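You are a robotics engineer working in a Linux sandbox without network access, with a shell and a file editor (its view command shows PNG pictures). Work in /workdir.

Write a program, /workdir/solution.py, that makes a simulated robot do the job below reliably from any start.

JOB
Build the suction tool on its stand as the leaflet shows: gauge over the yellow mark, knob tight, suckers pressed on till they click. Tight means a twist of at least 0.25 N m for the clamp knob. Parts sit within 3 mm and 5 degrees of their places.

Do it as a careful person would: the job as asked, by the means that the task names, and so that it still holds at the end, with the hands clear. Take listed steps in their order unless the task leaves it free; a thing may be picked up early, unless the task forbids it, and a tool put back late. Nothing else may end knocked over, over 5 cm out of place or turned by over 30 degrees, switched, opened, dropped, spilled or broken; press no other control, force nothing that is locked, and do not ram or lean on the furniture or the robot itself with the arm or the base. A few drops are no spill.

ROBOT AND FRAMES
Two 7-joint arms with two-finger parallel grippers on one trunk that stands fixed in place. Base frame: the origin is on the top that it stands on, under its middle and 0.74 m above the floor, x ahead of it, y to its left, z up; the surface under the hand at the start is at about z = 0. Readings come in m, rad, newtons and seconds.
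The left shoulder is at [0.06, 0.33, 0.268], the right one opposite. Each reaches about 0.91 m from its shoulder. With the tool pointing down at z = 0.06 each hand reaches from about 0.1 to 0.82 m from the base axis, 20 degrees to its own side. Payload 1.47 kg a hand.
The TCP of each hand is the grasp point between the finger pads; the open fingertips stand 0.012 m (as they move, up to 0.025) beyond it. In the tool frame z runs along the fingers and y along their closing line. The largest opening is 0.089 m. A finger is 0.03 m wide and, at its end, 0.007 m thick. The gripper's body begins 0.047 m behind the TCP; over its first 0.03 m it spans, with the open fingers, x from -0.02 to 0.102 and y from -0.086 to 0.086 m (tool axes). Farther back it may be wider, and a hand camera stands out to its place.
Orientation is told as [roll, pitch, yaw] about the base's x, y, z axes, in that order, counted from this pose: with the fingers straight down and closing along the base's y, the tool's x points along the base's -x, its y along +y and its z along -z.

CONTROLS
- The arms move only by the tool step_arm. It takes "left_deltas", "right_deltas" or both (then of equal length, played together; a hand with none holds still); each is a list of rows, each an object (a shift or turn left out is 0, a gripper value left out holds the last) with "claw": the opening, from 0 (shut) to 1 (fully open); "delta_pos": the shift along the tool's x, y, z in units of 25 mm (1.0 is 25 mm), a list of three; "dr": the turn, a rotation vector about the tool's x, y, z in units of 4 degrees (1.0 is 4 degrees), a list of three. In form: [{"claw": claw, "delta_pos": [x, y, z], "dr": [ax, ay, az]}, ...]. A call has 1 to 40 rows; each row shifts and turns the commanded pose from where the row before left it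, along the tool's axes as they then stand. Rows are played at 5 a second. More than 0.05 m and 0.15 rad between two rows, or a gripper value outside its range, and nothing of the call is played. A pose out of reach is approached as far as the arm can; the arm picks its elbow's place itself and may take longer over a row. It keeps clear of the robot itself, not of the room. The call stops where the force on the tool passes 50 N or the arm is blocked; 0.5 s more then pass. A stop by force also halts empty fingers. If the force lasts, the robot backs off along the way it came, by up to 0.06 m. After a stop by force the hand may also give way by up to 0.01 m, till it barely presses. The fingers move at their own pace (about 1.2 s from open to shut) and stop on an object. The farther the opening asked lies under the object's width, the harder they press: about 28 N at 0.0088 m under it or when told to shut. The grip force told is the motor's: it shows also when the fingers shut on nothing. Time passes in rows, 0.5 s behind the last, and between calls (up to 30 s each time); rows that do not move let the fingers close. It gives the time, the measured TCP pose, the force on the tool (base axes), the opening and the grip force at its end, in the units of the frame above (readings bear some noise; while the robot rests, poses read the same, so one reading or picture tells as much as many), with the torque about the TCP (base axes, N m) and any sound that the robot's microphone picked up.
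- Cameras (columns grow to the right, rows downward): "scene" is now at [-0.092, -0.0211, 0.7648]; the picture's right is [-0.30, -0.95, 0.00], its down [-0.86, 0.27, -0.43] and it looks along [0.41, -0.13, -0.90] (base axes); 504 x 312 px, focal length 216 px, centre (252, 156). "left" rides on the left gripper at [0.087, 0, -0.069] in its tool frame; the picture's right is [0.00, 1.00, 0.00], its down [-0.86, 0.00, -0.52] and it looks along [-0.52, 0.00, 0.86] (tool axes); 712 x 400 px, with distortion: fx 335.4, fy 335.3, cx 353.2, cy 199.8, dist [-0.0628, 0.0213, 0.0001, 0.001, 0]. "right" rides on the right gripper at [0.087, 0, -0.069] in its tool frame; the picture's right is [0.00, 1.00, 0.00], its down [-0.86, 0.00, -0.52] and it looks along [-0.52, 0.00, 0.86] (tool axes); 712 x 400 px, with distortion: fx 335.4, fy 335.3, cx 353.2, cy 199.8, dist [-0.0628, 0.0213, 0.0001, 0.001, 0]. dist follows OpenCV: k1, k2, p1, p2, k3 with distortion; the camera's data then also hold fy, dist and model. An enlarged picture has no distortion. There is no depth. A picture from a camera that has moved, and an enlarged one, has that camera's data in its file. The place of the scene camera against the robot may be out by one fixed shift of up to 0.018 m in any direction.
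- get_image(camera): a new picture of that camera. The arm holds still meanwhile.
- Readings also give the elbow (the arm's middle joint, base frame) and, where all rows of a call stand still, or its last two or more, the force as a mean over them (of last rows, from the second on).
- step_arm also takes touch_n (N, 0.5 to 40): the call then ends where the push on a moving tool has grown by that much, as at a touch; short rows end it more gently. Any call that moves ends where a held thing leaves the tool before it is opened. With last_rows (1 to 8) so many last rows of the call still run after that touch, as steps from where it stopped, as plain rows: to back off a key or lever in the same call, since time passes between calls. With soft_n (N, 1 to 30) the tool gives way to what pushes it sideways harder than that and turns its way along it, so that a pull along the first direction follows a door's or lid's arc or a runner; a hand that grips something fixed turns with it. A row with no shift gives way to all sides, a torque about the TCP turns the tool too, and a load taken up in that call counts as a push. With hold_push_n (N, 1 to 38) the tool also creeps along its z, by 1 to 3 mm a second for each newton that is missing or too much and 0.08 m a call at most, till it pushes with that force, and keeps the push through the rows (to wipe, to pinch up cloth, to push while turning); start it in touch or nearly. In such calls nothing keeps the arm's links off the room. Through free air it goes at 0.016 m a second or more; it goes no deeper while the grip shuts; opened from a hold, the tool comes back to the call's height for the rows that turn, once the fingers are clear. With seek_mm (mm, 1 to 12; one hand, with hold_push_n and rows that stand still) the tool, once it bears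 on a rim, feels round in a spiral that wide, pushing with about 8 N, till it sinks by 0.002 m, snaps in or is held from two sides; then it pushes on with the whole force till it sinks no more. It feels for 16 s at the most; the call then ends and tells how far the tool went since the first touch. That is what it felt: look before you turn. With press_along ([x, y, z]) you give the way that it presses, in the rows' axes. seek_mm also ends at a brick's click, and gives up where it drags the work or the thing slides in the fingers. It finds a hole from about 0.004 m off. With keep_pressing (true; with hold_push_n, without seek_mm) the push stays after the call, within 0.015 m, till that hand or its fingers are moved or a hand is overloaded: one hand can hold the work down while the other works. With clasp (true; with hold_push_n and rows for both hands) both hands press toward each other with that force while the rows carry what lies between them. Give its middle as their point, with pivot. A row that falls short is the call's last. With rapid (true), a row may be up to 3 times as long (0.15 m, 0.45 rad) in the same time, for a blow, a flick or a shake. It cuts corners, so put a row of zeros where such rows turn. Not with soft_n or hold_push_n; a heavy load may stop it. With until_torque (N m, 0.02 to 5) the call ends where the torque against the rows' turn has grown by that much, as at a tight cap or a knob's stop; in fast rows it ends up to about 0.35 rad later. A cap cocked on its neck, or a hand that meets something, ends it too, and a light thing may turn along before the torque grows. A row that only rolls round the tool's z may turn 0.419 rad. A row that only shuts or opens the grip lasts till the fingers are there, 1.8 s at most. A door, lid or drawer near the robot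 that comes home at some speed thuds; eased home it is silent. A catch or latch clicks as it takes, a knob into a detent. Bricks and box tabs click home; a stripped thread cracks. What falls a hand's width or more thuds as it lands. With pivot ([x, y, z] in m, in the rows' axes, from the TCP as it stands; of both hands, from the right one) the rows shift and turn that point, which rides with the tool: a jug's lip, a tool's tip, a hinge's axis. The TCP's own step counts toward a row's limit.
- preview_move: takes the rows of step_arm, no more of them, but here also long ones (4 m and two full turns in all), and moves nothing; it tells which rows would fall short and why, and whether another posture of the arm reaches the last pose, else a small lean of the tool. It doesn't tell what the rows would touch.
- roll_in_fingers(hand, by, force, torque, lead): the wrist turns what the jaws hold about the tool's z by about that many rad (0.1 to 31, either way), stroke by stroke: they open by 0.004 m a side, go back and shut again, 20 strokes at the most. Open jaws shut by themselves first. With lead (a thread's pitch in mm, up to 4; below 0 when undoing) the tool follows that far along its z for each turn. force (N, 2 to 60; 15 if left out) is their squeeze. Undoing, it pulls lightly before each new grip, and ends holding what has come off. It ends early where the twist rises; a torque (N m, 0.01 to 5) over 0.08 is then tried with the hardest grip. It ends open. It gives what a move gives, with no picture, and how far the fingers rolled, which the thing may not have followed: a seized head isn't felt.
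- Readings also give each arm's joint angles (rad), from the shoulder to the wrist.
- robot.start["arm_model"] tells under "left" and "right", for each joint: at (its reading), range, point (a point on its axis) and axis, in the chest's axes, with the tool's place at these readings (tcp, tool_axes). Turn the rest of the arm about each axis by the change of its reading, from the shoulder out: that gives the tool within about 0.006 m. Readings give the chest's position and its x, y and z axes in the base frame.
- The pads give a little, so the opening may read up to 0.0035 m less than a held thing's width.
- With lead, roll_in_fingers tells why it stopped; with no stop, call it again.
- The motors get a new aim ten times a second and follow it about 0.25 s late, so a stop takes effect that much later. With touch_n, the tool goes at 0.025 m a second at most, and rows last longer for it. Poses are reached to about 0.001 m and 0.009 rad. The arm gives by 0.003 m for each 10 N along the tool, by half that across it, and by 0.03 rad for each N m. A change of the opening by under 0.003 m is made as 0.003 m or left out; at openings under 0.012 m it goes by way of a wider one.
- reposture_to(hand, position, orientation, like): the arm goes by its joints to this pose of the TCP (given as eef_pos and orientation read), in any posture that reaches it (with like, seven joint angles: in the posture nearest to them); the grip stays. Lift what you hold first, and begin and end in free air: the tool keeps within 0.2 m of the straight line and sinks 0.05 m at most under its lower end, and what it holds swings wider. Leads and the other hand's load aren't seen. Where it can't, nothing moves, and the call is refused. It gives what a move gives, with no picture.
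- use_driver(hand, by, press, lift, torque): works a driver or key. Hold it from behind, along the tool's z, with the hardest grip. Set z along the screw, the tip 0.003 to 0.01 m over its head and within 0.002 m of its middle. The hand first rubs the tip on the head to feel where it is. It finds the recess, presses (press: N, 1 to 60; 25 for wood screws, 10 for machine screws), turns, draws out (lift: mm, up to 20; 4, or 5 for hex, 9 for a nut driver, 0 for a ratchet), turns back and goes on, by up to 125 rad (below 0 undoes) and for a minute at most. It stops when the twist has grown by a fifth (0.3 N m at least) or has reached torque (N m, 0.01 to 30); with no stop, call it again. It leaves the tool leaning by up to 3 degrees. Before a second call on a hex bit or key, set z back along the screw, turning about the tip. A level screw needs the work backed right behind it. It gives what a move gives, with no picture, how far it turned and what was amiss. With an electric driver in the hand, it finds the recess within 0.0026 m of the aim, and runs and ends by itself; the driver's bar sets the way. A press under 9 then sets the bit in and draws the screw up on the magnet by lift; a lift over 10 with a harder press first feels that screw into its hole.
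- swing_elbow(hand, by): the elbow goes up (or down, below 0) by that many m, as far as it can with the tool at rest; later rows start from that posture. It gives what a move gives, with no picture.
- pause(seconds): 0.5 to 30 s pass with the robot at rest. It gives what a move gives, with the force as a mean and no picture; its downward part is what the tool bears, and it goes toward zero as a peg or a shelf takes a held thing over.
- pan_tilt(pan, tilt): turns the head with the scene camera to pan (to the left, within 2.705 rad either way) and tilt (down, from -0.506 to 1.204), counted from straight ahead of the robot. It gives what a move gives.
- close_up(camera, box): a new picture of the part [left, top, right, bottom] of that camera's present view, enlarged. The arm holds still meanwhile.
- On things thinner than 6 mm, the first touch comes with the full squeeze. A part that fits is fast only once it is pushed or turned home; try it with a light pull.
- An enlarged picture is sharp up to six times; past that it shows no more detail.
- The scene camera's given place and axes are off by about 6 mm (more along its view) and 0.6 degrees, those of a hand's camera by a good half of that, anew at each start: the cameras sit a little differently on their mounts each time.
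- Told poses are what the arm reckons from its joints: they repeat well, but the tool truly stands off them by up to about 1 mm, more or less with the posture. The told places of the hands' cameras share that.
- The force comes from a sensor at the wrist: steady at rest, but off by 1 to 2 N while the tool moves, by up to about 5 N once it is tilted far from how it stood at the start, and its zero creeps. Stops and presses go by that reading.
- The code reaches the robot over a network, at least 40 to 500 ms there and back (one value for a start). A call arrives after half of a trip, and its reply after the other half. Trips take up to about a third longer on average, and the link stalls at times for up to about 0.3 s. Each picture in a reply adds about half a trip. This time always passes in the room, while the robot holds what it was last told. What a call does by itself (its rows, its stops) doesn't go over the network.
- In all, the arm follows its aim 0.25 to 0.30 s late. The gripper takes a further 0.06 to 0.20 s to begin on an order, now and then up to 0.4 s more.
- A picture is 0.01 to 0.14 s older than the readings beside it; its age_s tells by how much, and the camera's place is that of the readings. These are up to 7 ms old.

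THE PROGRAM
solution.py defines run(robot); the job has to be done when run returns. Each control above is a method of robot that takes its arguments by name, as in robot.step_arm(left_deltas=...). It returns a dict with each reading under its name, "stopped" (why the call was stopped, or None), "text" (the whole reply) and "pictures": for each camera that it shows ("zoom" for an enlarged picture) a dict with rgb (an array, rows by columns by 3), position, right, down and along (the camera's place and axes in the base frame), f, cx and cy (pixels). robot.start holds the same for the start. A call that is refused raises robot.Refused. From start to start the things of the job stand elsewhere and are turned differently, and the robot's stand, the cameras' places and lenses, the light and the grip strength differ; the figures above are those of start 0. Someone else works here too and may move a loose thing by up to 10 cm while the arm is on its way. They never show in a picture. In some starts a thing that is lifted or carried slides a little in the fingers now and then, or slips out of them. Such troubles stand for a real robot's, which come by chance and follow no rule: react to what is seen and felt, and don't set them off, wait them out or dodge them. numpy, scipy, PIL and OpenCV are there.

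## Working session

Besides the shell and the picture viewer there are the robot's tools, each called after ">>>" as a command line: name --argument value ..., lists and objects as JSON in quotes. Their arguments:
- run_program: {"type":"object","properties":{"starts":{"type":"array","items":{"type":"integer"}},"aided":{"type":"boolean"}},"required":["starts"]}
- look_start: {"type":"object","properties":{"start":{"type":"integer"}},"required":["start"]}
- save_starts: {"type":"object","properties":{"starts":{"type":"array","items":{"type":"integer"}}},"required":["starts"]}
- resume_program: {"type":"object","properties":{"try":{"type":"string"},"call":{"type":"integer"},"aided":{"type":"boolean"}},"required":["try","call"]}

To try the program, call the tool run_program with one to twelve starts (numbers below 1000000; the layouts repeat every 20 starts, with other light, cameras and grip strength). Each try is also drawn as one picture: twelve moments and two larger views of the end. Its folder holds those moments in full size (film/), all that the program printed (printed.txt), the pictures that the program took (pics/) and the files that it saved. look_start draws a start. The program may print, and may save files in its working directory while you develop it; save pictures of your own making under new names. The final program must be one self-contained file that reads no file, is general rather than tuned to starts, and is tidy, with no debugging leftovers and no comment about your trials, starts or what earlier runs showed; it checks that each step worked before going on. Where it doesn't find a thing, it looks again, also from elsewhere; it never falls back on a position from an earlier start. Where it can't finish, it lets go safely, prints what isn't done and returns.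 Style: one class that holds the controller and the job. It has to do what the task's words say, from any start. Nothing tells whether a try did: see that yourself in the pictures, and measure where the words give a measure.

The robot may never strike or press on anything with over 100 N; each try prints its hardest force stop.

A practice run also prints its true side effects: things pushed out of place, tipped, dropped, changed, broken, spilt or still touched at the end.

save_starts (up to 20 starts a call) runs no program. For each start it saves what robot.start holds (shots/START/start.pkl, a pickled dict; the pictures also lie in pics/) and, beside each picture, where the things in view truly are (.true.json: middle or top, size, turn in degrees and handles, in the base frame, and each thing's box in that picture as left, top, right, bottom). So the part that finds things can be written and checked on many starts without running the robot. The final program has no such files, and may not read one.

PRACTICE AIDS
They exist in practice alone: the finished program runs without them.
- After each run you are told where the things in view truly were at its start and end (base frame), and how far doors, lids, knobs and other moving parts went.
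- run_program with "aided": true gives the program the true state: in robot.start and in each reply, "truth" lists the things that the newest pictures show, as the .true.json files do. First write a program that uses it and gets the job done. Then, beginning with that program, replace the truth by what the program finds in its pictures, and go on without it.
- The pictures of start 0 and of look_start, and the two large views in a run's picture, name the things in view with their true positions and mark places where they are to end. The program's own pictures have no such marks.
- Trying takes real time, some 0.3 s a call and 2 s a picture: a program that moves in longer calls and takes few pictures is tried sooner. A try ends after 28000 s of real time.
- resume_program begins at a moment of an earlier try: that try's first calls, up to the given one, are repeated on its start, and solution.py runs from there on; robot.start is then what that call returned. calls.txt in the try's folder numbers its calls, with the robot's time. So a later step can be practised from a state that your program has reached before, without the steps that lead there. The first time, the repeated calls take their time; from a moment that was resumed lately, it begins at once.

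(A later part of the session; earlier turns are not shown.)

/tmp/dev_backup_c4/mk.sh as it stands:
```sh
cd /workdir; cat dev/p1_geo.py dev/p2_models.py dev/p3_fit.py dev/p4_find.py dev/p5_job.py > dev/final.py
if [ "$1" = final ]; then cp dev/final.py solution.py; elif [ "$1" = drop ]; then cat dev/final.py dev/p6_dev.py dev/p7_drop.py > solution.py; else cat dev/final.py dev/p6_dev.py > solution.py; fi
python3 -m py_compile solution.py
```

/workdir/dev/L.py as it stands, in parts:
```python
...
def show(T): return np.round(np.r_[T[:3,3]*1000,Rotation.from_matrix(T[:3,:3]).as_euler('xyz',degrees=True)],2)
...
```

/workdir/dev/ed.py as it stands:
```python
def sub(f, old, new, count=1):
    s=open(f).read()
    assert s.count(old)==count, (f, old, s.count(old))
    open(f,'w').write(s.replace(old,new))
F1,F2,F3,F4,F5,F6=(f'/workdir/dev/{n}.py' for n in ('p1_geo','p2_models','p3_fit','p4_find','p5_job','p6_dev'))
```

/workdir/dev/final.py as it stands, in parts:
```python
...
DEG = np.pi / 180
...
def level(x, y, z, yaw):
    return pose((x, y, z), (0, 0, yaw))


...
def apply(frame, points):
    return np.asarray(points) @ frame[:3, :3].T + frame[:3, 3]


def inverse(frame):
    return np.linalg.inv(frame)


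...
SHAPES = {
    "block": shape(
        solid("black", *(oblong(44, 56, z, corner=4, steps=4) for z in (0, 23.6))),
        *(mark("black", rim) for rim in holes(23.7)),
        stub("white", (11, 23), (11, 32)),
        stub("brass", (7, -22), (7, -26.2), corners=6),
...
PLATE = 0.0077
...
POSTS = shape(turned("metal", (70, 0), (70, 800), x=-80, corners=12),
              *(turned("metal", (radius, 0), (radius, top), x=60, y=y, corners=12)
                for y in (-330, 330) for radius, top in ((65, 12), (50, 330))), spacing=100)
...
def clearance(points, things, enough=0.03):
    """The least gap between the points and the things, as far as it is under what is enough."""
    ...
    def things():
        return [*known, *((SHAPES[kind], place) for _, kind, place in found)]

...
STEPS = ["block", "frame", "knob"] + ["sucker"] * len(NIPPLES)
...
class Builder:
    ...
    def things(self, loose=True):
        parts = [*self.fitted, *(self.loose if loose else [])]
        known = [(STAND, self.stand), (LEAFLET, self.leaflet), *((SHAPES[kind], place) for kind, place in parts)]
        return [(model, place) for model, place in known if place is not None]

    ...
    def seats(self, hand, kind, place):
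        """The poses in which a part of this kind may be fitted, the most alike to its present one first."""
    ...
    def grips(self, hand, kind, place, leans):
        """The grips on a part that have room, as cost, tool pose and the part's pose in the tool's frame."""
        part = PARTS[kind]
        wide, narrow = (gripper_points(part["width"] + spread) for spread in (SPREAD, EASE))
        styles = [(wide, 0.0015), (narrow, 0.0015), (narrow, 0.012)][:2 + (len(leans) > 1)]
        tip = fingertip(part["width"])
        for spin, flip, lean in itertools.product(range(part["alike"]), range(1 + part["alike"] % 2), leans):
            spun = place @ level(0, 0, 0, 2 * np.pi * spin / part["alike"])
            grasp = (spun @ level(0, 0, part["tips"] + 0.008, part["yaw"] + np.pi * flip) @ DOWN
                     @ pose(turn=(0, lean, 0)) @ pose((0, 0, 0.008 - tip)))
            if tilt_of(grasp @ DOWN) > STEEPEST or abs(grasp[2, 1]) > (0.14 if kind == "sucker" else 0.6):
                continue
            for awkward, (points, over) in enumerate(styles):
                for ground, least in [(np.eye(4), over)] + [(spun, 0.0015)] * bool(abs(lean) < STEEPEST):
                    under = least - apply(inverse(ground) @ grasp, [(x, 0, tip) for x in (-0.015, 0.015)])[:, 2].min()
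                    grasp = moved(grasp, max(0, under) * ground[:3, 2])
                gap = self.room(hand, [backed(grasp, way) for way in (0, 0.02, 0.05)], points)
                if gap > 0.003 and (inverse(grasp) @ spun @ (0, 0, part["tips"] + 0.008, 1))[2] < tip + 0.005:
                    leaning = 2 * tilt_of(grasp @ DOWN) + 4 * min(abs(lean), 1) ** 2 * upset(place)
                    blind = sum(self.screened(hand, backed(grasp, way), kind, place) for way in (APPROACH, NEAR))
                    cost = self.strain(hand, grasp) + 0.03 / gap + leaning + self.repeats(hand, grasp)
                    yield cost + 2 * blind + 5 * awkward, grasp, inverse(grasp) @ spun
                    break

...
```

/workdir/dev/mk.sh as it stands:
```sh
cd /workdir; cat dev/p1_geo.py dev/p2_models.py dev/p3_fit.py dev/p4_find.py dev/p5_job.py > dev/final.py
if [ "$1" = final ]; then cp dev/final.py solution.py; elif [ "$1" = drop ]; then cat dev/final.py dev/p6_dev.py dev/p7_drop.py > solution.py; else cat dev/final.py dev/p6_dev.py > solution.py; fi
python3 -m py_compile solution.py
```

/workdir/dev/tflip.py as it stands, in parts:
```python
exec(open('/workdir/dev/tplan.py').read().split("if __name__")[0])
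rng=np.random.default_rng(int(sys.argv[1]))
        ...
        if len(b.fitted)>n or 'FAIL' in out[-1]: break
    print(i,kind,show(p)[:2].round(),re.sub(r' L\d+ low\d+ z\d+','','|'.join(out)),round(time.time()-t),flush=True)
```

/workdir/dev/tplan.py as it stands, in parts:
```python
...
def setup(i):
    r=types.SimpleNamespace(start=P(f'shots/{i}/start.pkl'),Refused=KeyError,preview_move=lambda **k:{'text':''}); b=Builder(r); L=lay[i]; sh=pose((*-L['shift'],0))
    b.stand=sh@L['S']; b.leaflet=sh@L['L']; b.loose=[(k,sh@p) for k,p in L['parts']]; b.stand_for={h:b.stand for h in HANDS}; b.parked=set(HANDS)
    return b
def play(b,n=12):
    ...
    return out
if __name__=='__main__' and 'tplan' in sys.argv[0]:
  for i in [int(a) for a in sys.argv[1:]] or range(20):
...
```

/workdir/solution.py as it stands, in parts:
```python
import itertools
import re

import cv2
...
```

View /workdir/dev/t.png

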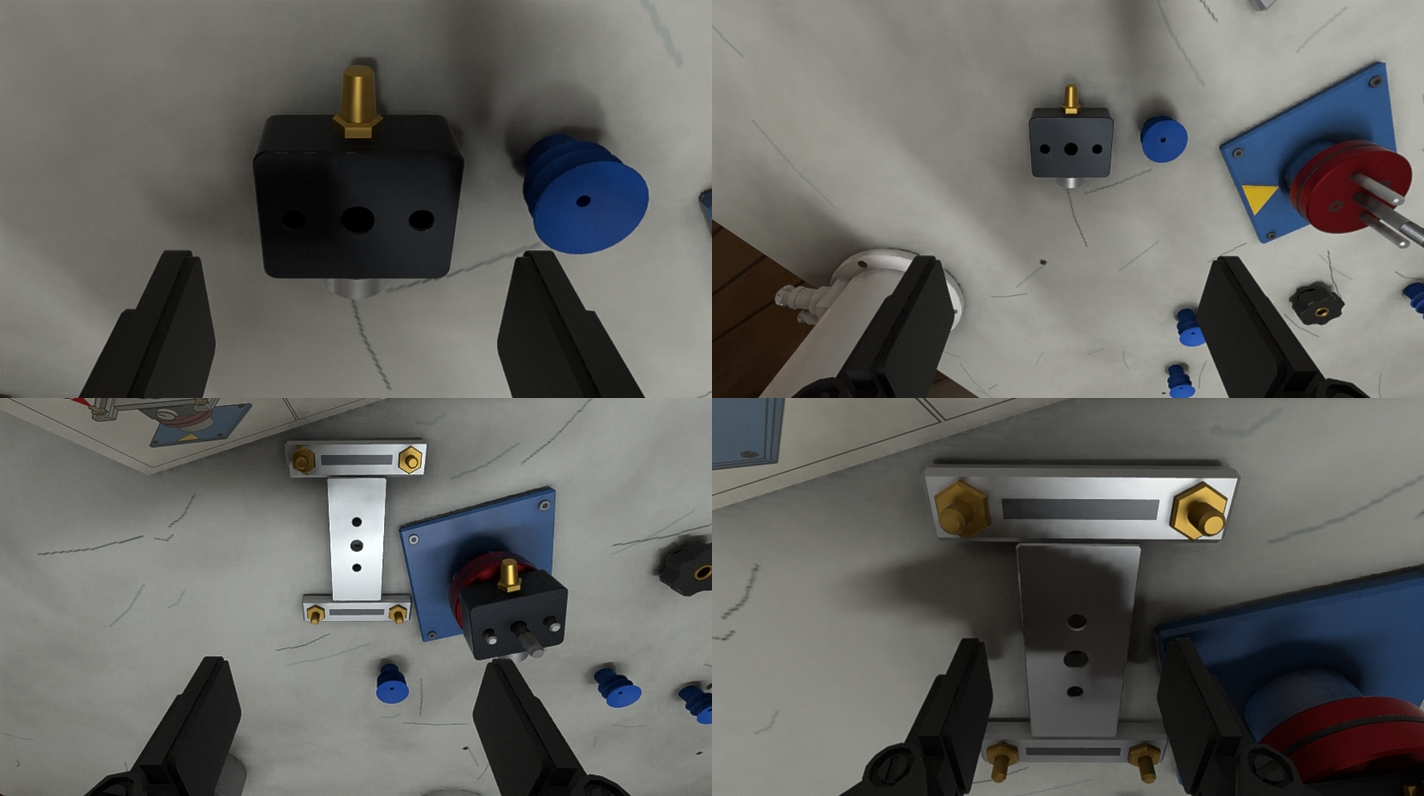

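```bash
cd /workdir && python3 - <<'E'
exec(open('dev/ed.py').read())
sub(F5,"""        styles = [(wide, 0.0015), (narrow, 0.0015), (narrow, 0.012)][:2 + (len(leans) > 1)]
""","""        styles = [(wide, 0.0015), (narrow, 0.0015)]
        if len(leans) > 1 and kind != "frame":
            styles.append((narrow, PLATE + 0.0043))
""")
E
cat > dev/tframe.py <<'E'
exec(open('/workdir/dev/tplan.py').read().split("if __name__")[0])
rng=np.random.default_rng(int(sys.argv[1]))
for it in range(int(sys.argv[2])):
    i=14 if it==0 else int(rng.integers(20)); b=setup(i); kind='frame'; n=1
    for k in STEPS[:n]:
        j=[x[0] for x in b.loose].index(k); p=b.loose.pop(j)[1]; b.fitted.append((k,b.seats('left',k,p)[0]))
    b.loose=[x for x in b.loose if x[0]!=kind]
    while True:
        p=b.stand@level(rng.uniform(-.13,.13),rng.uniform(-.13,.13),0,rng.uniform(0,6.3))
        if it==0: p=level(.357,-.014,0,119.8*DEG); break
        if p[0,3]>.1 and .02>clearance(apply(p,SHAPES[kind]['point']),[*b.things(),(POSTS,np.eye(4))])>.001: break
    b.loose.append((kind,p)); t=time.time(); out=[]
    for _ in range(7):
        out+=play(b,1)
        if len(b.fitted)>n or 'FAIL' in out[-1]: break
    print(i,kind,show(inverse(b.stand)@p)[[0,1,5]].round(),re.sub(r' L\d+ low\d+ z\d+','','|'.join(out)),round(time.time()-t),flush=True)
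E
(timeout 550 python3 dev/tframe.py 1 14 > /tmp/a1 &  timeout 550 python3 dev/tframe.py 2 14 > /tmp/a2; wait); cat /tmp/a1 /tmp/a2
```

```text
14 frame [ -50.  -87. -105.] PUSH l lean0 [-77.  21.] z28 1s|fr 2
16 frame [ 70. -75. -60.] PUSH l lean0 [-21.  77.] z28 2s|fr 5
18 frame [  30. -122.  -69.] fr 3
17 frame [84. 64. 46.] PUSH r lean0 [-35. -20.] z36 1s|fl 3
15 frame [125. -79. 172.] fr 1
14 frame [112.  97.  49.] PUSH r lean0 [-20.  35.] z28 1s|fr 4
7 frame [ 113.  105. -102.] fr 3
4 frame [ 110.  113. -147.] fr 3
13 frame [ 76. 130. 172.] fr 1
17 frame [113. -88. -63.] fr 2
5 frame [ 83. -80. -30.] fl 2
3 frame [102. 105.   9.] fr 1
19 frame [119.  79. 167.] fr 1
15 frame [100. 130. -16.] MOVE r lean28>28|fr 27
14 frame [ -50.  -87. -105.] PUSH l lean0 [-77.  21.] z28 1s|fr 3
9 frame [  14. -119.  107.] fr 2
1 frame [111.  74.   5.] fr 1
0 frame [  91.   70. -121.] MOVE l lean28>28|fl 6
5 frame [ 95. -66. -29.] fl 3
19 frame [ 91. -85. -72.] fr 2
7 frame [  78.   81. -131.] fr 2
13 frame [114. -85. -59.] fl 3
15 frame [126. -98. 145.] fr 2
9 frame [  86. -103.  150.] fl 3
17 frame [ 62. 129. -92.] PUSH r lean0 [-40.   0.] z28 1s|fr 4
3 frame [  84.   59. -131.] PUSH r lean0 [ 69. -40.] z28 2s|fr 12
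6 frame [126. 107.  78.] fl 4
13 frame [-33.  93. -79.] tight|PUSH r lean50 [-28. -28.] z39 5s|MOVE r lean42>42 ?|fr 14
```

```bash
cd /workdir && python3 - <<'E'
exec(open('dev/ed.py').read())
sub(F5,"""            styles.append((narrow, PLATE + 0.0043))
""","""            styles.append((narrow, 0.012))  # clear of the stand's plate, but too high for the thin frame
""")
E
sh dev/mk.sh drop; rm -rf runs/030_*/pics runs/031_*/pics
```

```text
(no output)
```

>>> run_program --starts '[14,3,16,9]' --aided true

```text
start 14: the program ran to its end; ended at 1969 s after 811 calls; force stops 0; side effects: none; picture: runs/035_start14/film.png
truly, at the start (base frame, m): ejector block middle [0.208, -0.189, 0.012], turned 16.0 degrees; suction frame middle [0.251, 0.047, 0.012], turned -29.0 degrees; clamp knob middle [0.469, -0.247, 0.011], turned 70.0 degrees; bellows sucker middle [0.566, -0.216, 0.015], turned 40.0 degrees; bellows sucker middle [0.253, -0.11, 0.015], turned -143.0 degrees; bellows sucker middle [0.356, -0.298, 0.015], turned 176.0 degrees; bellows sucker middle [0.383, -0.395, 0.015], turned 174.0 degrees; leaflet middle [0.546, 0.052, 0.133], turned -45.0 degrees
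truly, at the end (base frame, m): ejector block middle [0.385, -0.11, 0.062], turned -45.0 degrees; suction frame middle [0.382, -0.113, 0.086], turned -45.0 degrees; clamp knob middle [0.382, -0.113, 0.095], turned -174.0 degrees; bellows sucker middle [0.447, -0.131, 0.103], turned 55.0 degrees; bellows sucker middle [0.316, -0.095, 0.103], turned -28.0 degrees; bellows sucker middle [0.399, -0.179, 0.103], turned -169.0 degrees; bellows sucker middle [0.364, -0.047, 0.103], turned -126.0 degrees
Setback: dev drop.
Setback: dev drop.
Setback: no hand can get at the frame as it seems to lie.
Setback: dev drop.
Setback: the knob is not where it was seen.
Setback: the knob is not where it was seen.
Setback: the knob lies too close to something for this grip.
Setback: the knob lies too close to something for this grip.
Setback: dev drop.
Setback: no hand can get at the sucker as it seems to lie.
The suction tool is built.

start 3: the program ran to its end; ended at 1428 s after 633 calls; force stops 0; side effects: none; picture: runs/035_start3/film.png
truly, at the start (base frame, m): ejector block middle [0.182, -0.262, 0.012], turned -82.0 degrees; suction frame middle [0.158, 0.004, 0.012], turned -60.0 degrees; clamp knob middle [0.321, -0.024, 0.011], turned -64.0 degrees; bellows sucker middle [0.444, -0.19, 0.015], turned -44.0 degrees; bellows sucker middle [0.515, -0.188, 0.015], turned 109.0 degrees; bellows sucker middle [0.517, -0.276, 0.015], turned -62.0 degrees; bellows sucker middle [0.726, -0.302, 0.015], turned 2.0 degrees; leaflet middle [0.506, 0.011, 0.133], turned -45.0 degrees
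truly, at the end (base frame, m): ejector block middle [0.35, -0.146, 0.062], turned -45.0 degrees; suction frame middle [0.346, -0.148, 0.086], turned -45.0 degrees; clamp knob middle [0.347, -0.148, 0.095], turned 166.0 degrees; bellows sucker middle [0.412, -0.166, 0.103], turned -13.0 degrees; bellows sucker middle [0.364, -0.214, 0.103], turned -174.0 degrees; bellows sucker middle [0.281, -0.131, 0.103], turned 44.0 degrees; bellows sucker middle [0.329, -0.082, 0.103], turned 54.0 degrees
Setback: the part is not between the fingers.
Setback: dev drop.
Setback: dev drop.
Setback: the sucker is not where it was seen.
Setback: dev drop.
Setback: the sucker lies too close to something for this grip.
The suction tool is built.

start 16: the program ran to its end; ended at 1475 s after 631 calls; force stops 0; side effects: none; picture: runs/035_start16/film.png
truly, at the start (base frame, m): ejector block middle [0.205, -0.127, 0.012], turned -179.0 degrees; suction frame middle [0.276, 0.055, 0.012], turned -37.0 degrees; clamp knob middle [0.438, -0.282, 0.011], turned -54.0 degrees; bellows sucker middle [0.39, -0.232, 0.015], turned -66.0 degrees; bellows sucker middle [0.416, -0.018, 0.015], turned -50.0 degrees; bellows sucker middle [0.552, -0.252, 0.015], turned 134.0 degrees; bellows sucker middle [0.491, -0.175, 0.015], turned 15.0 degrees; leaflet middle [0.541, 0.047, 0.133], turned -45.0 degrees
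truly, at the end (base frame, m): ejector block middle [0.385, -0.11, 0.062], turned -45.0 degrees; suction frame middle [0.382, -0.113, 0.086], turned -45.0 degrees; clamp knob middle [0.382, -0.113, 0.095], turned 57.0 degrees; bellows sucker middle [0.316, -0.095, 0.103], turned -84.0 degrees; bellows sucker middle [0.364, -0.047, 0.103], turned -79.0 degrees; bellows sucker middle [0.399, -0.179, 0.103], turned 162.0 degrees; bellows sucker middle [0.448, -0.131, 0.103], turned 61.0 degrees
Setback: dev drop.
Setback: the part is not between the fingers.
Setback: the block moved away from the fingers.
Setback: dev drop.
Setback: dev drop.
Setback: the right arm fell short: out of reach.
Setback: dev drop.
The suction tool is built.

start 9: the program ran to its end; ended at 1615 s after 582 calls; force stops 0; side effects: none; picture: runs/035_start9/film.png
truly, at the start (base frame, m): ejector block middle [0.237, -0.125, 0.012], turned 37.0 degrees; suction frame middle [0.118, 0.076, 0.012], turned 125.0 degrees; clamp knob middle [0.261, -0.266, 0.011], turned -7.0 degrees; bellows sucker middle [0.442, -0.182, 0.015], turned 109.0 degrees; bellows sucker middle [0.597, -0.318, 0.015], turned -64.0 degrees; bellows sucker middle [0.425, -0.376, 0.015], turned -83.0 degrees; bellows sucker middle [0.361, -0.268, 0.015], turned -81.0 degrees; leaflet middle [0.512, 0.067, 0.133], turned -42.0 degrees
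truly, at the end (base frame, m): ejector block middle [0.385, -0.11, 0.062], turned -44.0 degrees; suction frame middle [0.382, -0.113, 0.086], turned 135.0 degrees; clamp knob middle [0.382, -0.113, 0.095], turned -104.0 degrees; bellows sucker middle [0.399, -0.179, 0.103], turned 86.0 degrees; bellows sucker middle [0.448, -0.131, 0.103], turned -30.0 degrees; bellows sucker middle [0.364, -0.048, 0.103], turned -23.0 degrees; bellows sucker middle [0.316, -0.096, 0.103], turned -53.0 degrees
Setback: the part is not between the fingers.
Setback: the block lies upside down.
Setback: dev drop.
Setback: dev drop.
Setback: dev drop.
The suction tool is built.
```

```bash
cd /workdir && python3 - <<'E'
exec(open('dev/ed.py').read())
sub(F1,"import itertools\nimport re\n",'''"""Builds the suction tool on its stand: ejector block, frame, clamp knob and four suckers, in that order.

Things are found by fitting the edges of their shapes to the pictures. Each part is followed by the hand's camera
until it is gripped, measured again in the fingers, lowered by feel and inspected on its seat. A part that was moved,
has slipped or has fallen over is looked for again and, if need be, righted or brought into the open first.
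"""
import itertools
import re
''')
E
sh dev/mk.sh final && awk 'length>120' solution.py; wc -l solution.py; grep -n -i -E "truth|open\(|pickle|dev|trial|start [0-9]" solution.py; grep -c "^class " solution.py; md5sum solution.py; cp solution.py backup/final_a.py; cp dev/p[1-5]_*.py backup/
```

```text
1667 solution.py
1
60859a8ef1c74f59bb63bb6f57c564e7  solution.py
```

>>> run_program --starts '[100,101,102,103,104,105,106,107,108,109]'

```text
start 100: the program ran to its end; ended at 919 s after 386 calls; force stops 0; side effects: none; picture: runs/036_start100/film.png
truly, at the start (base frame, m): ejector block middle [0.226, -0.112, 0.012], turned 176.0 degrees; suction frame middle [0.227, 0.183, 0.012], turned 71.0 degrees; clamp knob middle [0.221, -0.012, 0.011], turned -170.0 degrees; bellows sucker middle [0.129, -0.191, 0.015], turned 158.0 degrees; bellows sucker middle [0.354, -0.205, 0.015], turned -139.0 degrees; bellows sucker middle [0.24, -0.228, 0.015], turned 93.0 degrees; leaflet middle [0.56, -0.112, 0.133], turned -86.0 degrees
truly, at the end (base frame, m): ejector block middle [0.344, -0.1, 0.062], turned -90.0 degrees; suction frame middle [0.34, -0.1, 0.086], turned 90.0 degrees; clamp knob middle [0.34, -0.1, 0.095], turned -129.0 degrees; bellows sucker middle [0.306, -0.159, 0.103], turned -50.0 degrees; bellows sucker middle [0.374, -0.159, 0.103], turned -110.0 degrees; bellows sucker middle [0.374, -0.041, 0.103], turned -77.0 degrees; bellows sucker middle [0.306, -0.041, 0.103], turned 109.0 degrees
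The suction tool is built.

start 101: the program ran to its end; ended at 833 s after 360 calls; force stops 0; side effects: none; picture: runs/036_start101/film.png
truly, at the start (base frame, m): ejector block middle [0.217, -0.048, 0.012], turned -73.0 degrees; suction frame middle [0.12, 0.143, 0.012], turned -48.0 degrees; clamp knob middle [0.434, -0.191, 0.011], turned -152.0 degrees; bellows sucker middle [0.24, -0.132, 0.015], turned -44.0 degrees; bellows sucker middle [0.488, -0.137, 0.015], turned -150.0 degrees; bellows sucker middle [0.21, -0.183, 0.015], turned 172.0 degrees; bellows sucker middle [0.514, -0.247, 0.015], turned 10.0 degrees; leaflet middle [0.5, 0.064, 0.133], turned -40.0 degrees
truly, at the end (base frame, m): ejector block middle [0.349, -0.075, 0.062], turned -45.0 degrees; suction frame middle [0.347, -0.077, 0.086], turned -45.0 degrees; clamp knob middle [0.347, -0.078, 0.095], turned -123.0 degrees; bellows sucker middle [0.281, -0.06, 0.103], turned -29.0 degrees; bellows sucker middle [0.412, -0.095, 0.103], turned -117.0 degrees; bellows sucker middle [0.329, -0.012, 0.103], turned 141.0 degrees; bellows sucker middle [0.364, -0.143, 0.103], turned 23.0 degrees
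Setback: the part is not between the fingers.
The suction tool is built.

start 102: the program ran to its end; ended at 798 s after 349 calls; force stops 0; side effects: none; picture: runs/036_start102/film.png
truly, at the start (base frame, m): ejector block middle [0.121, -0.082, 0.012], turned -91.0 degrees; suction frame middle [0.182, 0.061, 0.012], turned -59.0 degrees; clamp knob middle [0.317, -0.393, 0.011], turned -180.0 degrees; bellows sucker middle [0.409, -0.226, 0.015], turned 159.0 degrees; bellows sucker middle [0.317, -0.025, 0.015], turned 78.0 degrees; bellows sucker middle [0.268, -0.076, 0.015], turned -81.0 degrees; bellows sucker middle [0.268, -0.213, 0.015], turned -97.0 degrees; leaflet middle [0.506, 0.011, 0.133], turned -45.0 degrees
truly, at the end (base frame, m): ejector block middle [0.349, -0.145, 0.062], turned -45.0 degrees; suction frame middle [0.347, -0.148, 0.086], turned -45.0 degrees; clamp knob middle [0.347, -0.148, 0.095], turned -155.0 degrees; bellows sucker middle [0.413, -0.166, 0.103], turned -171.0 degrees; bellows sucker middle [0.329, -0.083, 0.103], turned 64.0 degrees; bellows sucker middle [0.364, -0.214, 0.103], turned -94.0 degrees; bellows sucker middle [0.281, -0.13, 0.103], turned -81.0 degrees
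The suction tool is built.

start 103: the program ran to its end; ended at 1323 s after 512 calls; force stops 0; side effects: none; picture: runs/036_start103/film.png
truly, at the start (base frame, m): ejector block middle [0.182, -0.262, 0.012], turned -82.0 degrees; suction frame middle [0.158, 0.004, 0.012], turned -60.0 degrees; clamp knob middle [0.321, -0.024, 0.011], turned -64.0 degrees; bellows sucker middle [0.444, -0.19, 0.015], turned -44.0 degrees; bellows sucker middle [0.515, -0.188, 0.015], turned 109.0 degrees; bellows sucker middle [0.517, -0.276, 0.015], turned -62.0 degrees; bellows sucker middle [0.726, -0.302, 0.015], turned 2.0 degrees; leaflet middle [0.506, 0.011, 0.133], turned -45.0 degrees
truly, at the end (base frame, m): ejector block middle [0.349, -0.146, 0.062], turned -45.0 degrees; suction frame middle [0.346, -0.148, 0.086], turned -45.0 degrees; clamp knob middle [0.347, -0.148, 0.095], turned -92.0 degrees; bellows sucker middle [0.412, -0.166, 0.103], turned -6.0 degrees; bellows sucker middle [0.281, -0.131, 0.103], turned -95.0 degrees; bellows sucker middle [0.329, -0.083, 0.103], turned -15.0 degrees; bellows sucker middle [0.364, -0.214, 0.103], turned -145.0 degrees
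Setback: the part is not between the fingers.
Setback: no hand can get at the block as it seems to lie.
Setback: no hand can get at the block as it seems to lie.
Setback: the part is not between the fingers.
Setback: the part is not between the fingers.
The suction tool is built.

start 104: the program ran to its end; ended at 1008 s after 468 calls; force stops 0; side effects: none; picture: runs/036_start104/film.png
truly, at the start (base frame, m): ejector block middle [0.18, 0.001, 0.012], turned -79.0 degrees; suction frame middle [0.272, 0.079, 0.012], turned -40.0 degrees; clamp knob middle [0.395, -0.178, 0.011], turned -176.0 degrees; bellows sucker middle [0.584, -0.278, 0.015], turned 127.0 degrees; bellows sucker middle [0.468, -0.216, 0.015], turned -47.0 degrees; bellows sucker middle [0.616, -0.176, 0.015], turned 43.0 degrees; bellows sucker middle [0.243, -0.187, 0.015], turned -22.0 degrees; leaflet middle [0.506, 0.082, 0.133], turned -45.0 degrees
truly, at the end (base frame, m): ejector block middle [0.349, -0.075, 0.062], turned -45.0 degrees; suction frame middle [0.346, -0.078, 0.086], turned -45.0 degrees; clamp knob middle [0.346, -0.078, 0.095], turned -143.0 degrees; bellows sucker middle [0.329, -0.012, 0.103], turned 168.0 degrees; bellows sucker middle [0.364, -0.144, 0.103], turned -29.0 degrees; bellows sucker middle [0.281, -0.061, 0.103], turned 147.0 degrees; bellows sucker middle [0.412, -0.096, 0.103], turned 11.0 degrees
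Setback: the part is not between the fingers.
Setback: the part is not between the fingers.
Setback: the part is not between the fingers.
The suction tool is built.

start 105: the program ran to its end; ended at 965 s after 436 calls; force stops 0; side effects: none; picture: runs/036_start105/film.png
truly, at the start (base frame, m): ejector block middle [0.128, -0.068, 0.012], turned 35.0 degrees; suction frame middle [0.263, 0.028, 0.012], turned -31.0 degrees; clamp knob middle [0.388, -0.202, 0.011], turned -4.0 degrees; bellows sucker middle [0.448, -0.062, 0.015], turned 149.0 degrees; bellows sucker middle [0.463, -0.284, 0.015], turned -101.0 degrees; bellows sucker middle [0.397, -0.009, 0.015], turned -120.0 degrees; bellows sucker middle [0.27, -0.28, 0.015], turned 124.0 degrees; leaflet middle [0.541, 0.047, 0.133], turned -45.0 degrees
truly, at the end (base frame, m): ejector block middle [0.385, -0.11, 0.062], turned -45.0 degrees; suction frame middle [0.382, -0.113, 0.086], turned -45.0 degrees; clamp knob middle [0.382, -0.113, 0.095], turned 33.0 degrees; bellows sucker middle [0.448, -0.13, 0.103], turned 88.0 degrees; bellows sucker middle [0.4, -0.179, 0.103], turned -64.0 degrees; bellows sucker middle [0.364, -0.047, 0.103], turned -166.0 degrees; bellows sucker middle [0.316, -0.095, 0.103], turned 138.0 degrees
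Setback: the part is not between the fingers.
Setback: the sucker is not where it was seen.
The suction tool is built.

start 106: the program ran to its end; ended at 893 s after 393 calls; force stops 0; side effects: none; picture: runs/036_start106/film.png
truly, at the start (base frame, m): ejector block middle [0.217, 0.309, 0.012], turned 162.0 degrees; suction frame middle [0.46, 0.502, 0.012], turned 168.0 degrees; clamp knob middle [0.419, 0.128, 0.011], turned -81.0 degrees; bellows sucker middle [0.19, 0.22, 0.015], turned 129.0 degrees; bellows sucker middle [0.403, 0.359, 0.015], turned -83.0 degrees; bellows sucker middle [0.423, 0.276, 0.015], turned 110.0 degrees; bellows sucker middle [0.238, -0.097, 0.015], turned 174.0 degrees; leaflet middle [0.566, 0.2, 0.133], turned -90.0 degrees
truly, at the end (base frame, m): ejector block middle [0.344, 0.2, 0.062], turned -90.0 degrees; suction frame middle [0.34, 0.2, 0.086], turned 90.0 degrees; clamp knob middle [0.34, 0.2, 0.095], turned -83.0 degrees; bellows sucker middle [0.306, 0.259, 0.103], turned 158.0 degrees; bellows sucker middle [0.374, 0.141, 0.103], turned -141.0 degrees; bellows sucker middle [0.374, 0.259, 0.103], turned 124.0 degrees; bellows sucker middle [0.306, 0.141, 0.103], turned -157.0 degrees
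The suction tool is built.

start 107: the program ran to its end; ended at 865 s after 367 calls; force stops 0; side effects: none; picture: runs/036_start107/film.png
truly, at the start (base frame, m): ejector block middle [0.228, -0.025, 0.012], turned 109.0 degrees; suction frame middle [0.508, 0.062, 0.012], turned -156.0 degrees; clamp knob middle [0.376, -0.107, 0.011], turned 23.0 degrees; bellows sucker middle [0.245, -0.194, 0.015], turned -42.0 degrees; bellows sucker middle [0.32, -0.184, 0.015], turned -50.0 degrees; bellows sucker middle [0.428, -0.384, 0.015], turned 55.0 degrees; bellows sucker middle [0.334, -0.465, 0.015], turned 107.0 degrees; leaflet middle [0.616, -0.25, 0.133], turned -90.0 degrees
truly, at the end (base frame, m): ejector block middle [0.394, -0.25, 0.062], turned -90.0 degrees; suction frame middle [0.39, -0.25, 0.086], turned -90.0 degrees; clamp knob middle [0.39, -0.25, 0.095], turned -26.0 degrees; bellows sucker middle [0.424, -0.191, 0.103], turned 4.0 degrees; bellows sucker middle [0.356, -0.191, 0.103], turned 145.0 degrees; bellows sucker middle [0.424, -0.309, 0.103], turned 130.0 degrees; bellows sucker middle [0.356, -0.309, 0.103], turned 138.0 degrees
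Setback: the part is not between the fingers.
The suction tool is built.

start 108: the program ran to its end; ended at 981 s after 432 calls; force stops 0; side effects: none; picture: runs/036_start108/film.png
truly, at the start (base frame, m): ejector block middle [0.165, -0.025, 0.012], turned -96.0 degrees; suction frame middle [0.482, 0.16, 0.012], turned -170.0 degrees; clamp knob middle [0.308, -0.288, 0.011], turned 40.0 degrees; bellows sucker middle [0.4, -0.049, 0.015], turned 122.0 degrees; bellows sucker middle [0.471, -0.257, 0.015], turned -55.0 degrees; bellows sucker middle [0.241, -0.197, 0.015], turned -33.0 degrees; bellows sucker middle [0.324, -0.386, 0.015], turned 93.0 degrees; leaflet middle [0.616, -0.15, 0.133], turned -90.0 degrees
truly, at the end (base frame, m): ejector block middle [0.394, -0.15, 0.062], turned -90.0 degrees; suction frame middle [0.39, -0.15, 0.086], turned 90.0 degrees; clamp knob middle [0.39, -0.15, 0.095], turned 25.0 degrees; bellows sucker middle [0.424, -0.091, 0.103], turned 93.0 degrees; bellows sucker middle [0.424, -0.209, 0.103], turned 48.0 degrees; bellows sucker middle [0.356, -0.091, 0.103], turned -17.0 degrees; bellows sucker middle [0.356, -0.209, 0.103], turned 122.0 degrees
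Setback: the part is not between the fingers.
Setback: the part is not between the fingers.
Setback: the knob is not where it was seen.
The suction tool is built.

start 109: the program ran to its end; ended at 893 s after 367 calls; force stops 0; side effects: none; picture: runs/036_start109/film.png
truly, at the start (base frame, m): ejector block middle [0.237, -0.125, 0.012], turned 37.0 degrees; suction frame middle [0.118, 0.076, 0.012], turned 125.0 degrees; clamp knob middle [0.261, -0.266, 0.011], turned -7.0 degrees; bellows sucker middle [0.442, -0.182, 0.015], turned 109.0 degrees; bellows sucker middle [0.597, -0.318, 0.015], turned -64.0 degrees; bellows sucker middle [0.425, -0.376, 0.015], turned -83.0 degrees; bellows sucker middle [0.361, -0.268, 0.015], turned -81.0 degrees; leaflet middle [0.512, 0.067, 0.133], turned -42.0 degrees
truly, at the end (base frame, m): ejector block middle [0.385, -0.11, 0.062], turned -45.0 degrees; suction frame middle [0.382, -0.113, 0.086], turned 135.0 degrees; clamp knob middle [0.382, -0.113, 0.095], turned 5.0 degrees; bellows sucker middle [0.4, -0.179, 0.103], turned 122.0 degrees; bellows sucker middle [0.448, -0.131, 0.103], turned -33.0 degrees; bellows sucker middle [0.365, -0.047, 0.103], turned -23.0 degrees; bellows sucker middle [0.317, -0.095, 0.103], turned -52.0 degrees
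The suction tool is built.
```

```bash
cd /workdir && md5sum solution.py backup/final_a.py && ls runs | grep 036 && ls runs/036_start100 runs/036_start100/film && for i in 100 101 102 103 104 105 106 107 108 109; do echo "$i lost=$(grep -c 'not between' runs/036_start$i/printed.txt) moved=$(grep -c 'not where' runs/036_start$i/printed.txt) rolls=$(grep -c roll_in runs/036_start$i/calls.txt) $(tail -1 runs/036_start$i/printed.txt)"; done
python3 - <<'E'
import numpy as np
# end truth as reported by the run: block xy,yaw; frame xy,yaw; knob xy; suckers xy (mm)
R={100:((344,-100,-90),(340,-100,90),(340,-100),[(306,-159),(374,-159),(374,-41),(306,-41)]),
101:((349,-75,-45),(347,-77,-45),(347,-78),[(281,-60),(412,-95),(329,-12),(364,-143)]),
102:((349,-145,-45),(347,-148,-45),(347,-148),[(413,-166),(329,-83),(364,-214),(281,-130)]),
103:((349,-146,-45),(346,-148,-45),(347,-148),[(412,-166),(281,-131),(329,-83),(364,-214)]),
104:((349,-75,-45),(346,-78,-45),(346,-78),[(329,-12),(364,-144),(281,-61),(412,-96)]),
105:((385,-110,-45),(382,-113,-45),(382,-113),[(448,-130),(400,-179),(364,-47),(316,-95)]),
106:((344,200,-90),(340,200,90),(340,200),[(306,259),(374,141),(374,259),(306,141)]),
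107:((394,-250,-90),(390,-250,-90),(390,-250),[(424,-191),(356,-191),(424,-309),(356,-309)]),
108:((394,-150,-90),(390,-150,90),(390,-150),[(424,-91),(424,-209),(356,-91),(356,-209)]),
109:((385,-110,-45),(382,-113,135),(382,-113),[(400,-179),(448,-131),(365,-47),(317,-95)])}
for s,(b,f,k,su) in R.items():
    a=np.radians(b[2]+90); M=np.array([[np.cos(a),-np.sin(a)],[np.sin(a),np.cos(a)]])
    nip=np.array([M@(x,y) for x in(-34,34) for y in(-59,59)])+f[:2]
    d=np.linalg.norm(np.array(su)[:,None]-nip,axis=2)
    print(s,'block',np.linalg.norm(np.array(b[:2])-M@(4,0)-k).round(1),'frame',np.linalg.norm(np.subtract(f[:2],k)).round(1),'yaw',(f[2]-b[2])%180,'suckers',d.min(1).round(1),'distinct',len(set(d.argmin(1))))
E
```

```text
60859a8ef1c74f59bb63bb6f57c564e7  solution.py
60859a8ef1c74f59bb63bb6f57c564e7  backup/final_a.py
036_start100
036_start101
036_start102
036_start103
036_start104
036_start105
036_start106
036_start107
036_start108
036_start109
runs/036_start100:
calls.txt
film
film.png
pics
printed.txt
solution.py

runs/036_start100/film:
00_0s.png
01_30s.png
02_62s.png
03_99s.png
04_134s.png
05_169s.png
06_217s.png
07_277s.png
08_480s.png
09_599s.png
10_751s.png
11_919s.png
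100 lost=0 moved=0 rolls=3 The suction tool is built.
101 lost=1 moved=0 rolls=3 The suction tool is built.
102 lost=0 moved=0 rolls=3 The suction tool is built.
103 lost=3 moved=0 rolls=3 The suction tool is built.
104 lost=3 moved=0 rolls=3 The suction tool is built.
105 lost=1 moved=1 rolls=3 The suction tool is built.
106 lost=0 moved=0 rolls=3 The suction tool is built.
107 lost=1 moved=0 rolls=3 The suction tool is built.
108 lost=2 moved=1 rolls=3 The suction tool is built.
109 lost=0 moved=0 rolls=3 The suction tool is built.
100 block 0.0 frame 0.0 yaw 0 suckers [0. 0. 0. 0.] distinct 4
101 block 0.8 frame 1.0 yaw 0 suckers [0.7 0.8 0.8 0.7] distinct 4
102 block 0.8 frame 0.0 yaw 0 suckers [0.4 0.8 0.7 0.4] distinct 4
103 block 1.2 frame 1.0 yaw 0 suckers [0.4 1.  1.  0.4] distinct 4
104 block 0.2 frame 0.0 yaw 0 suckers [0.7 0.4 1.  0.4] distinct 4
105 block 0.2 frame 0.0 yaw 0 suckers [0.7 0.4 0.4 0.4] distinct 4
106 block 0.0 frame 0.0 yaw 0 suckers [0. 0. 0. 0.] distinct 4
107 block 0.0 frame 0.0 yaw 0 suckers [0. 0. 0. 0.] distinct 4
108 block 0.0 frame 0.0 yaw 0 suckers [0. 0. 0. 0.] distinct 4
109 block 0.2 frame 0.0 yaw 0 suckers [0.4 0.4 0.7 0.8] distinct 4
```

```bash
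cd /workdir && python3 - <<'E'
import glob,numpy as np
from PIL import Image,ImageDraw
W=Image.new('RGB',(640*2,400*5))
for k,s in enumerate(range(100,110)):
    im=Image.open(f'runs/036_start{s}/film.png').convert('RGB').crop((0,600,640,1000))
    ImageDraw.Draw(im).text((5,5),str(s),fill='white'); W.paste(im,(k%2*640,k//2*400))
W.save('dev/ends_036.png')
E
```

```text
(no output)
```

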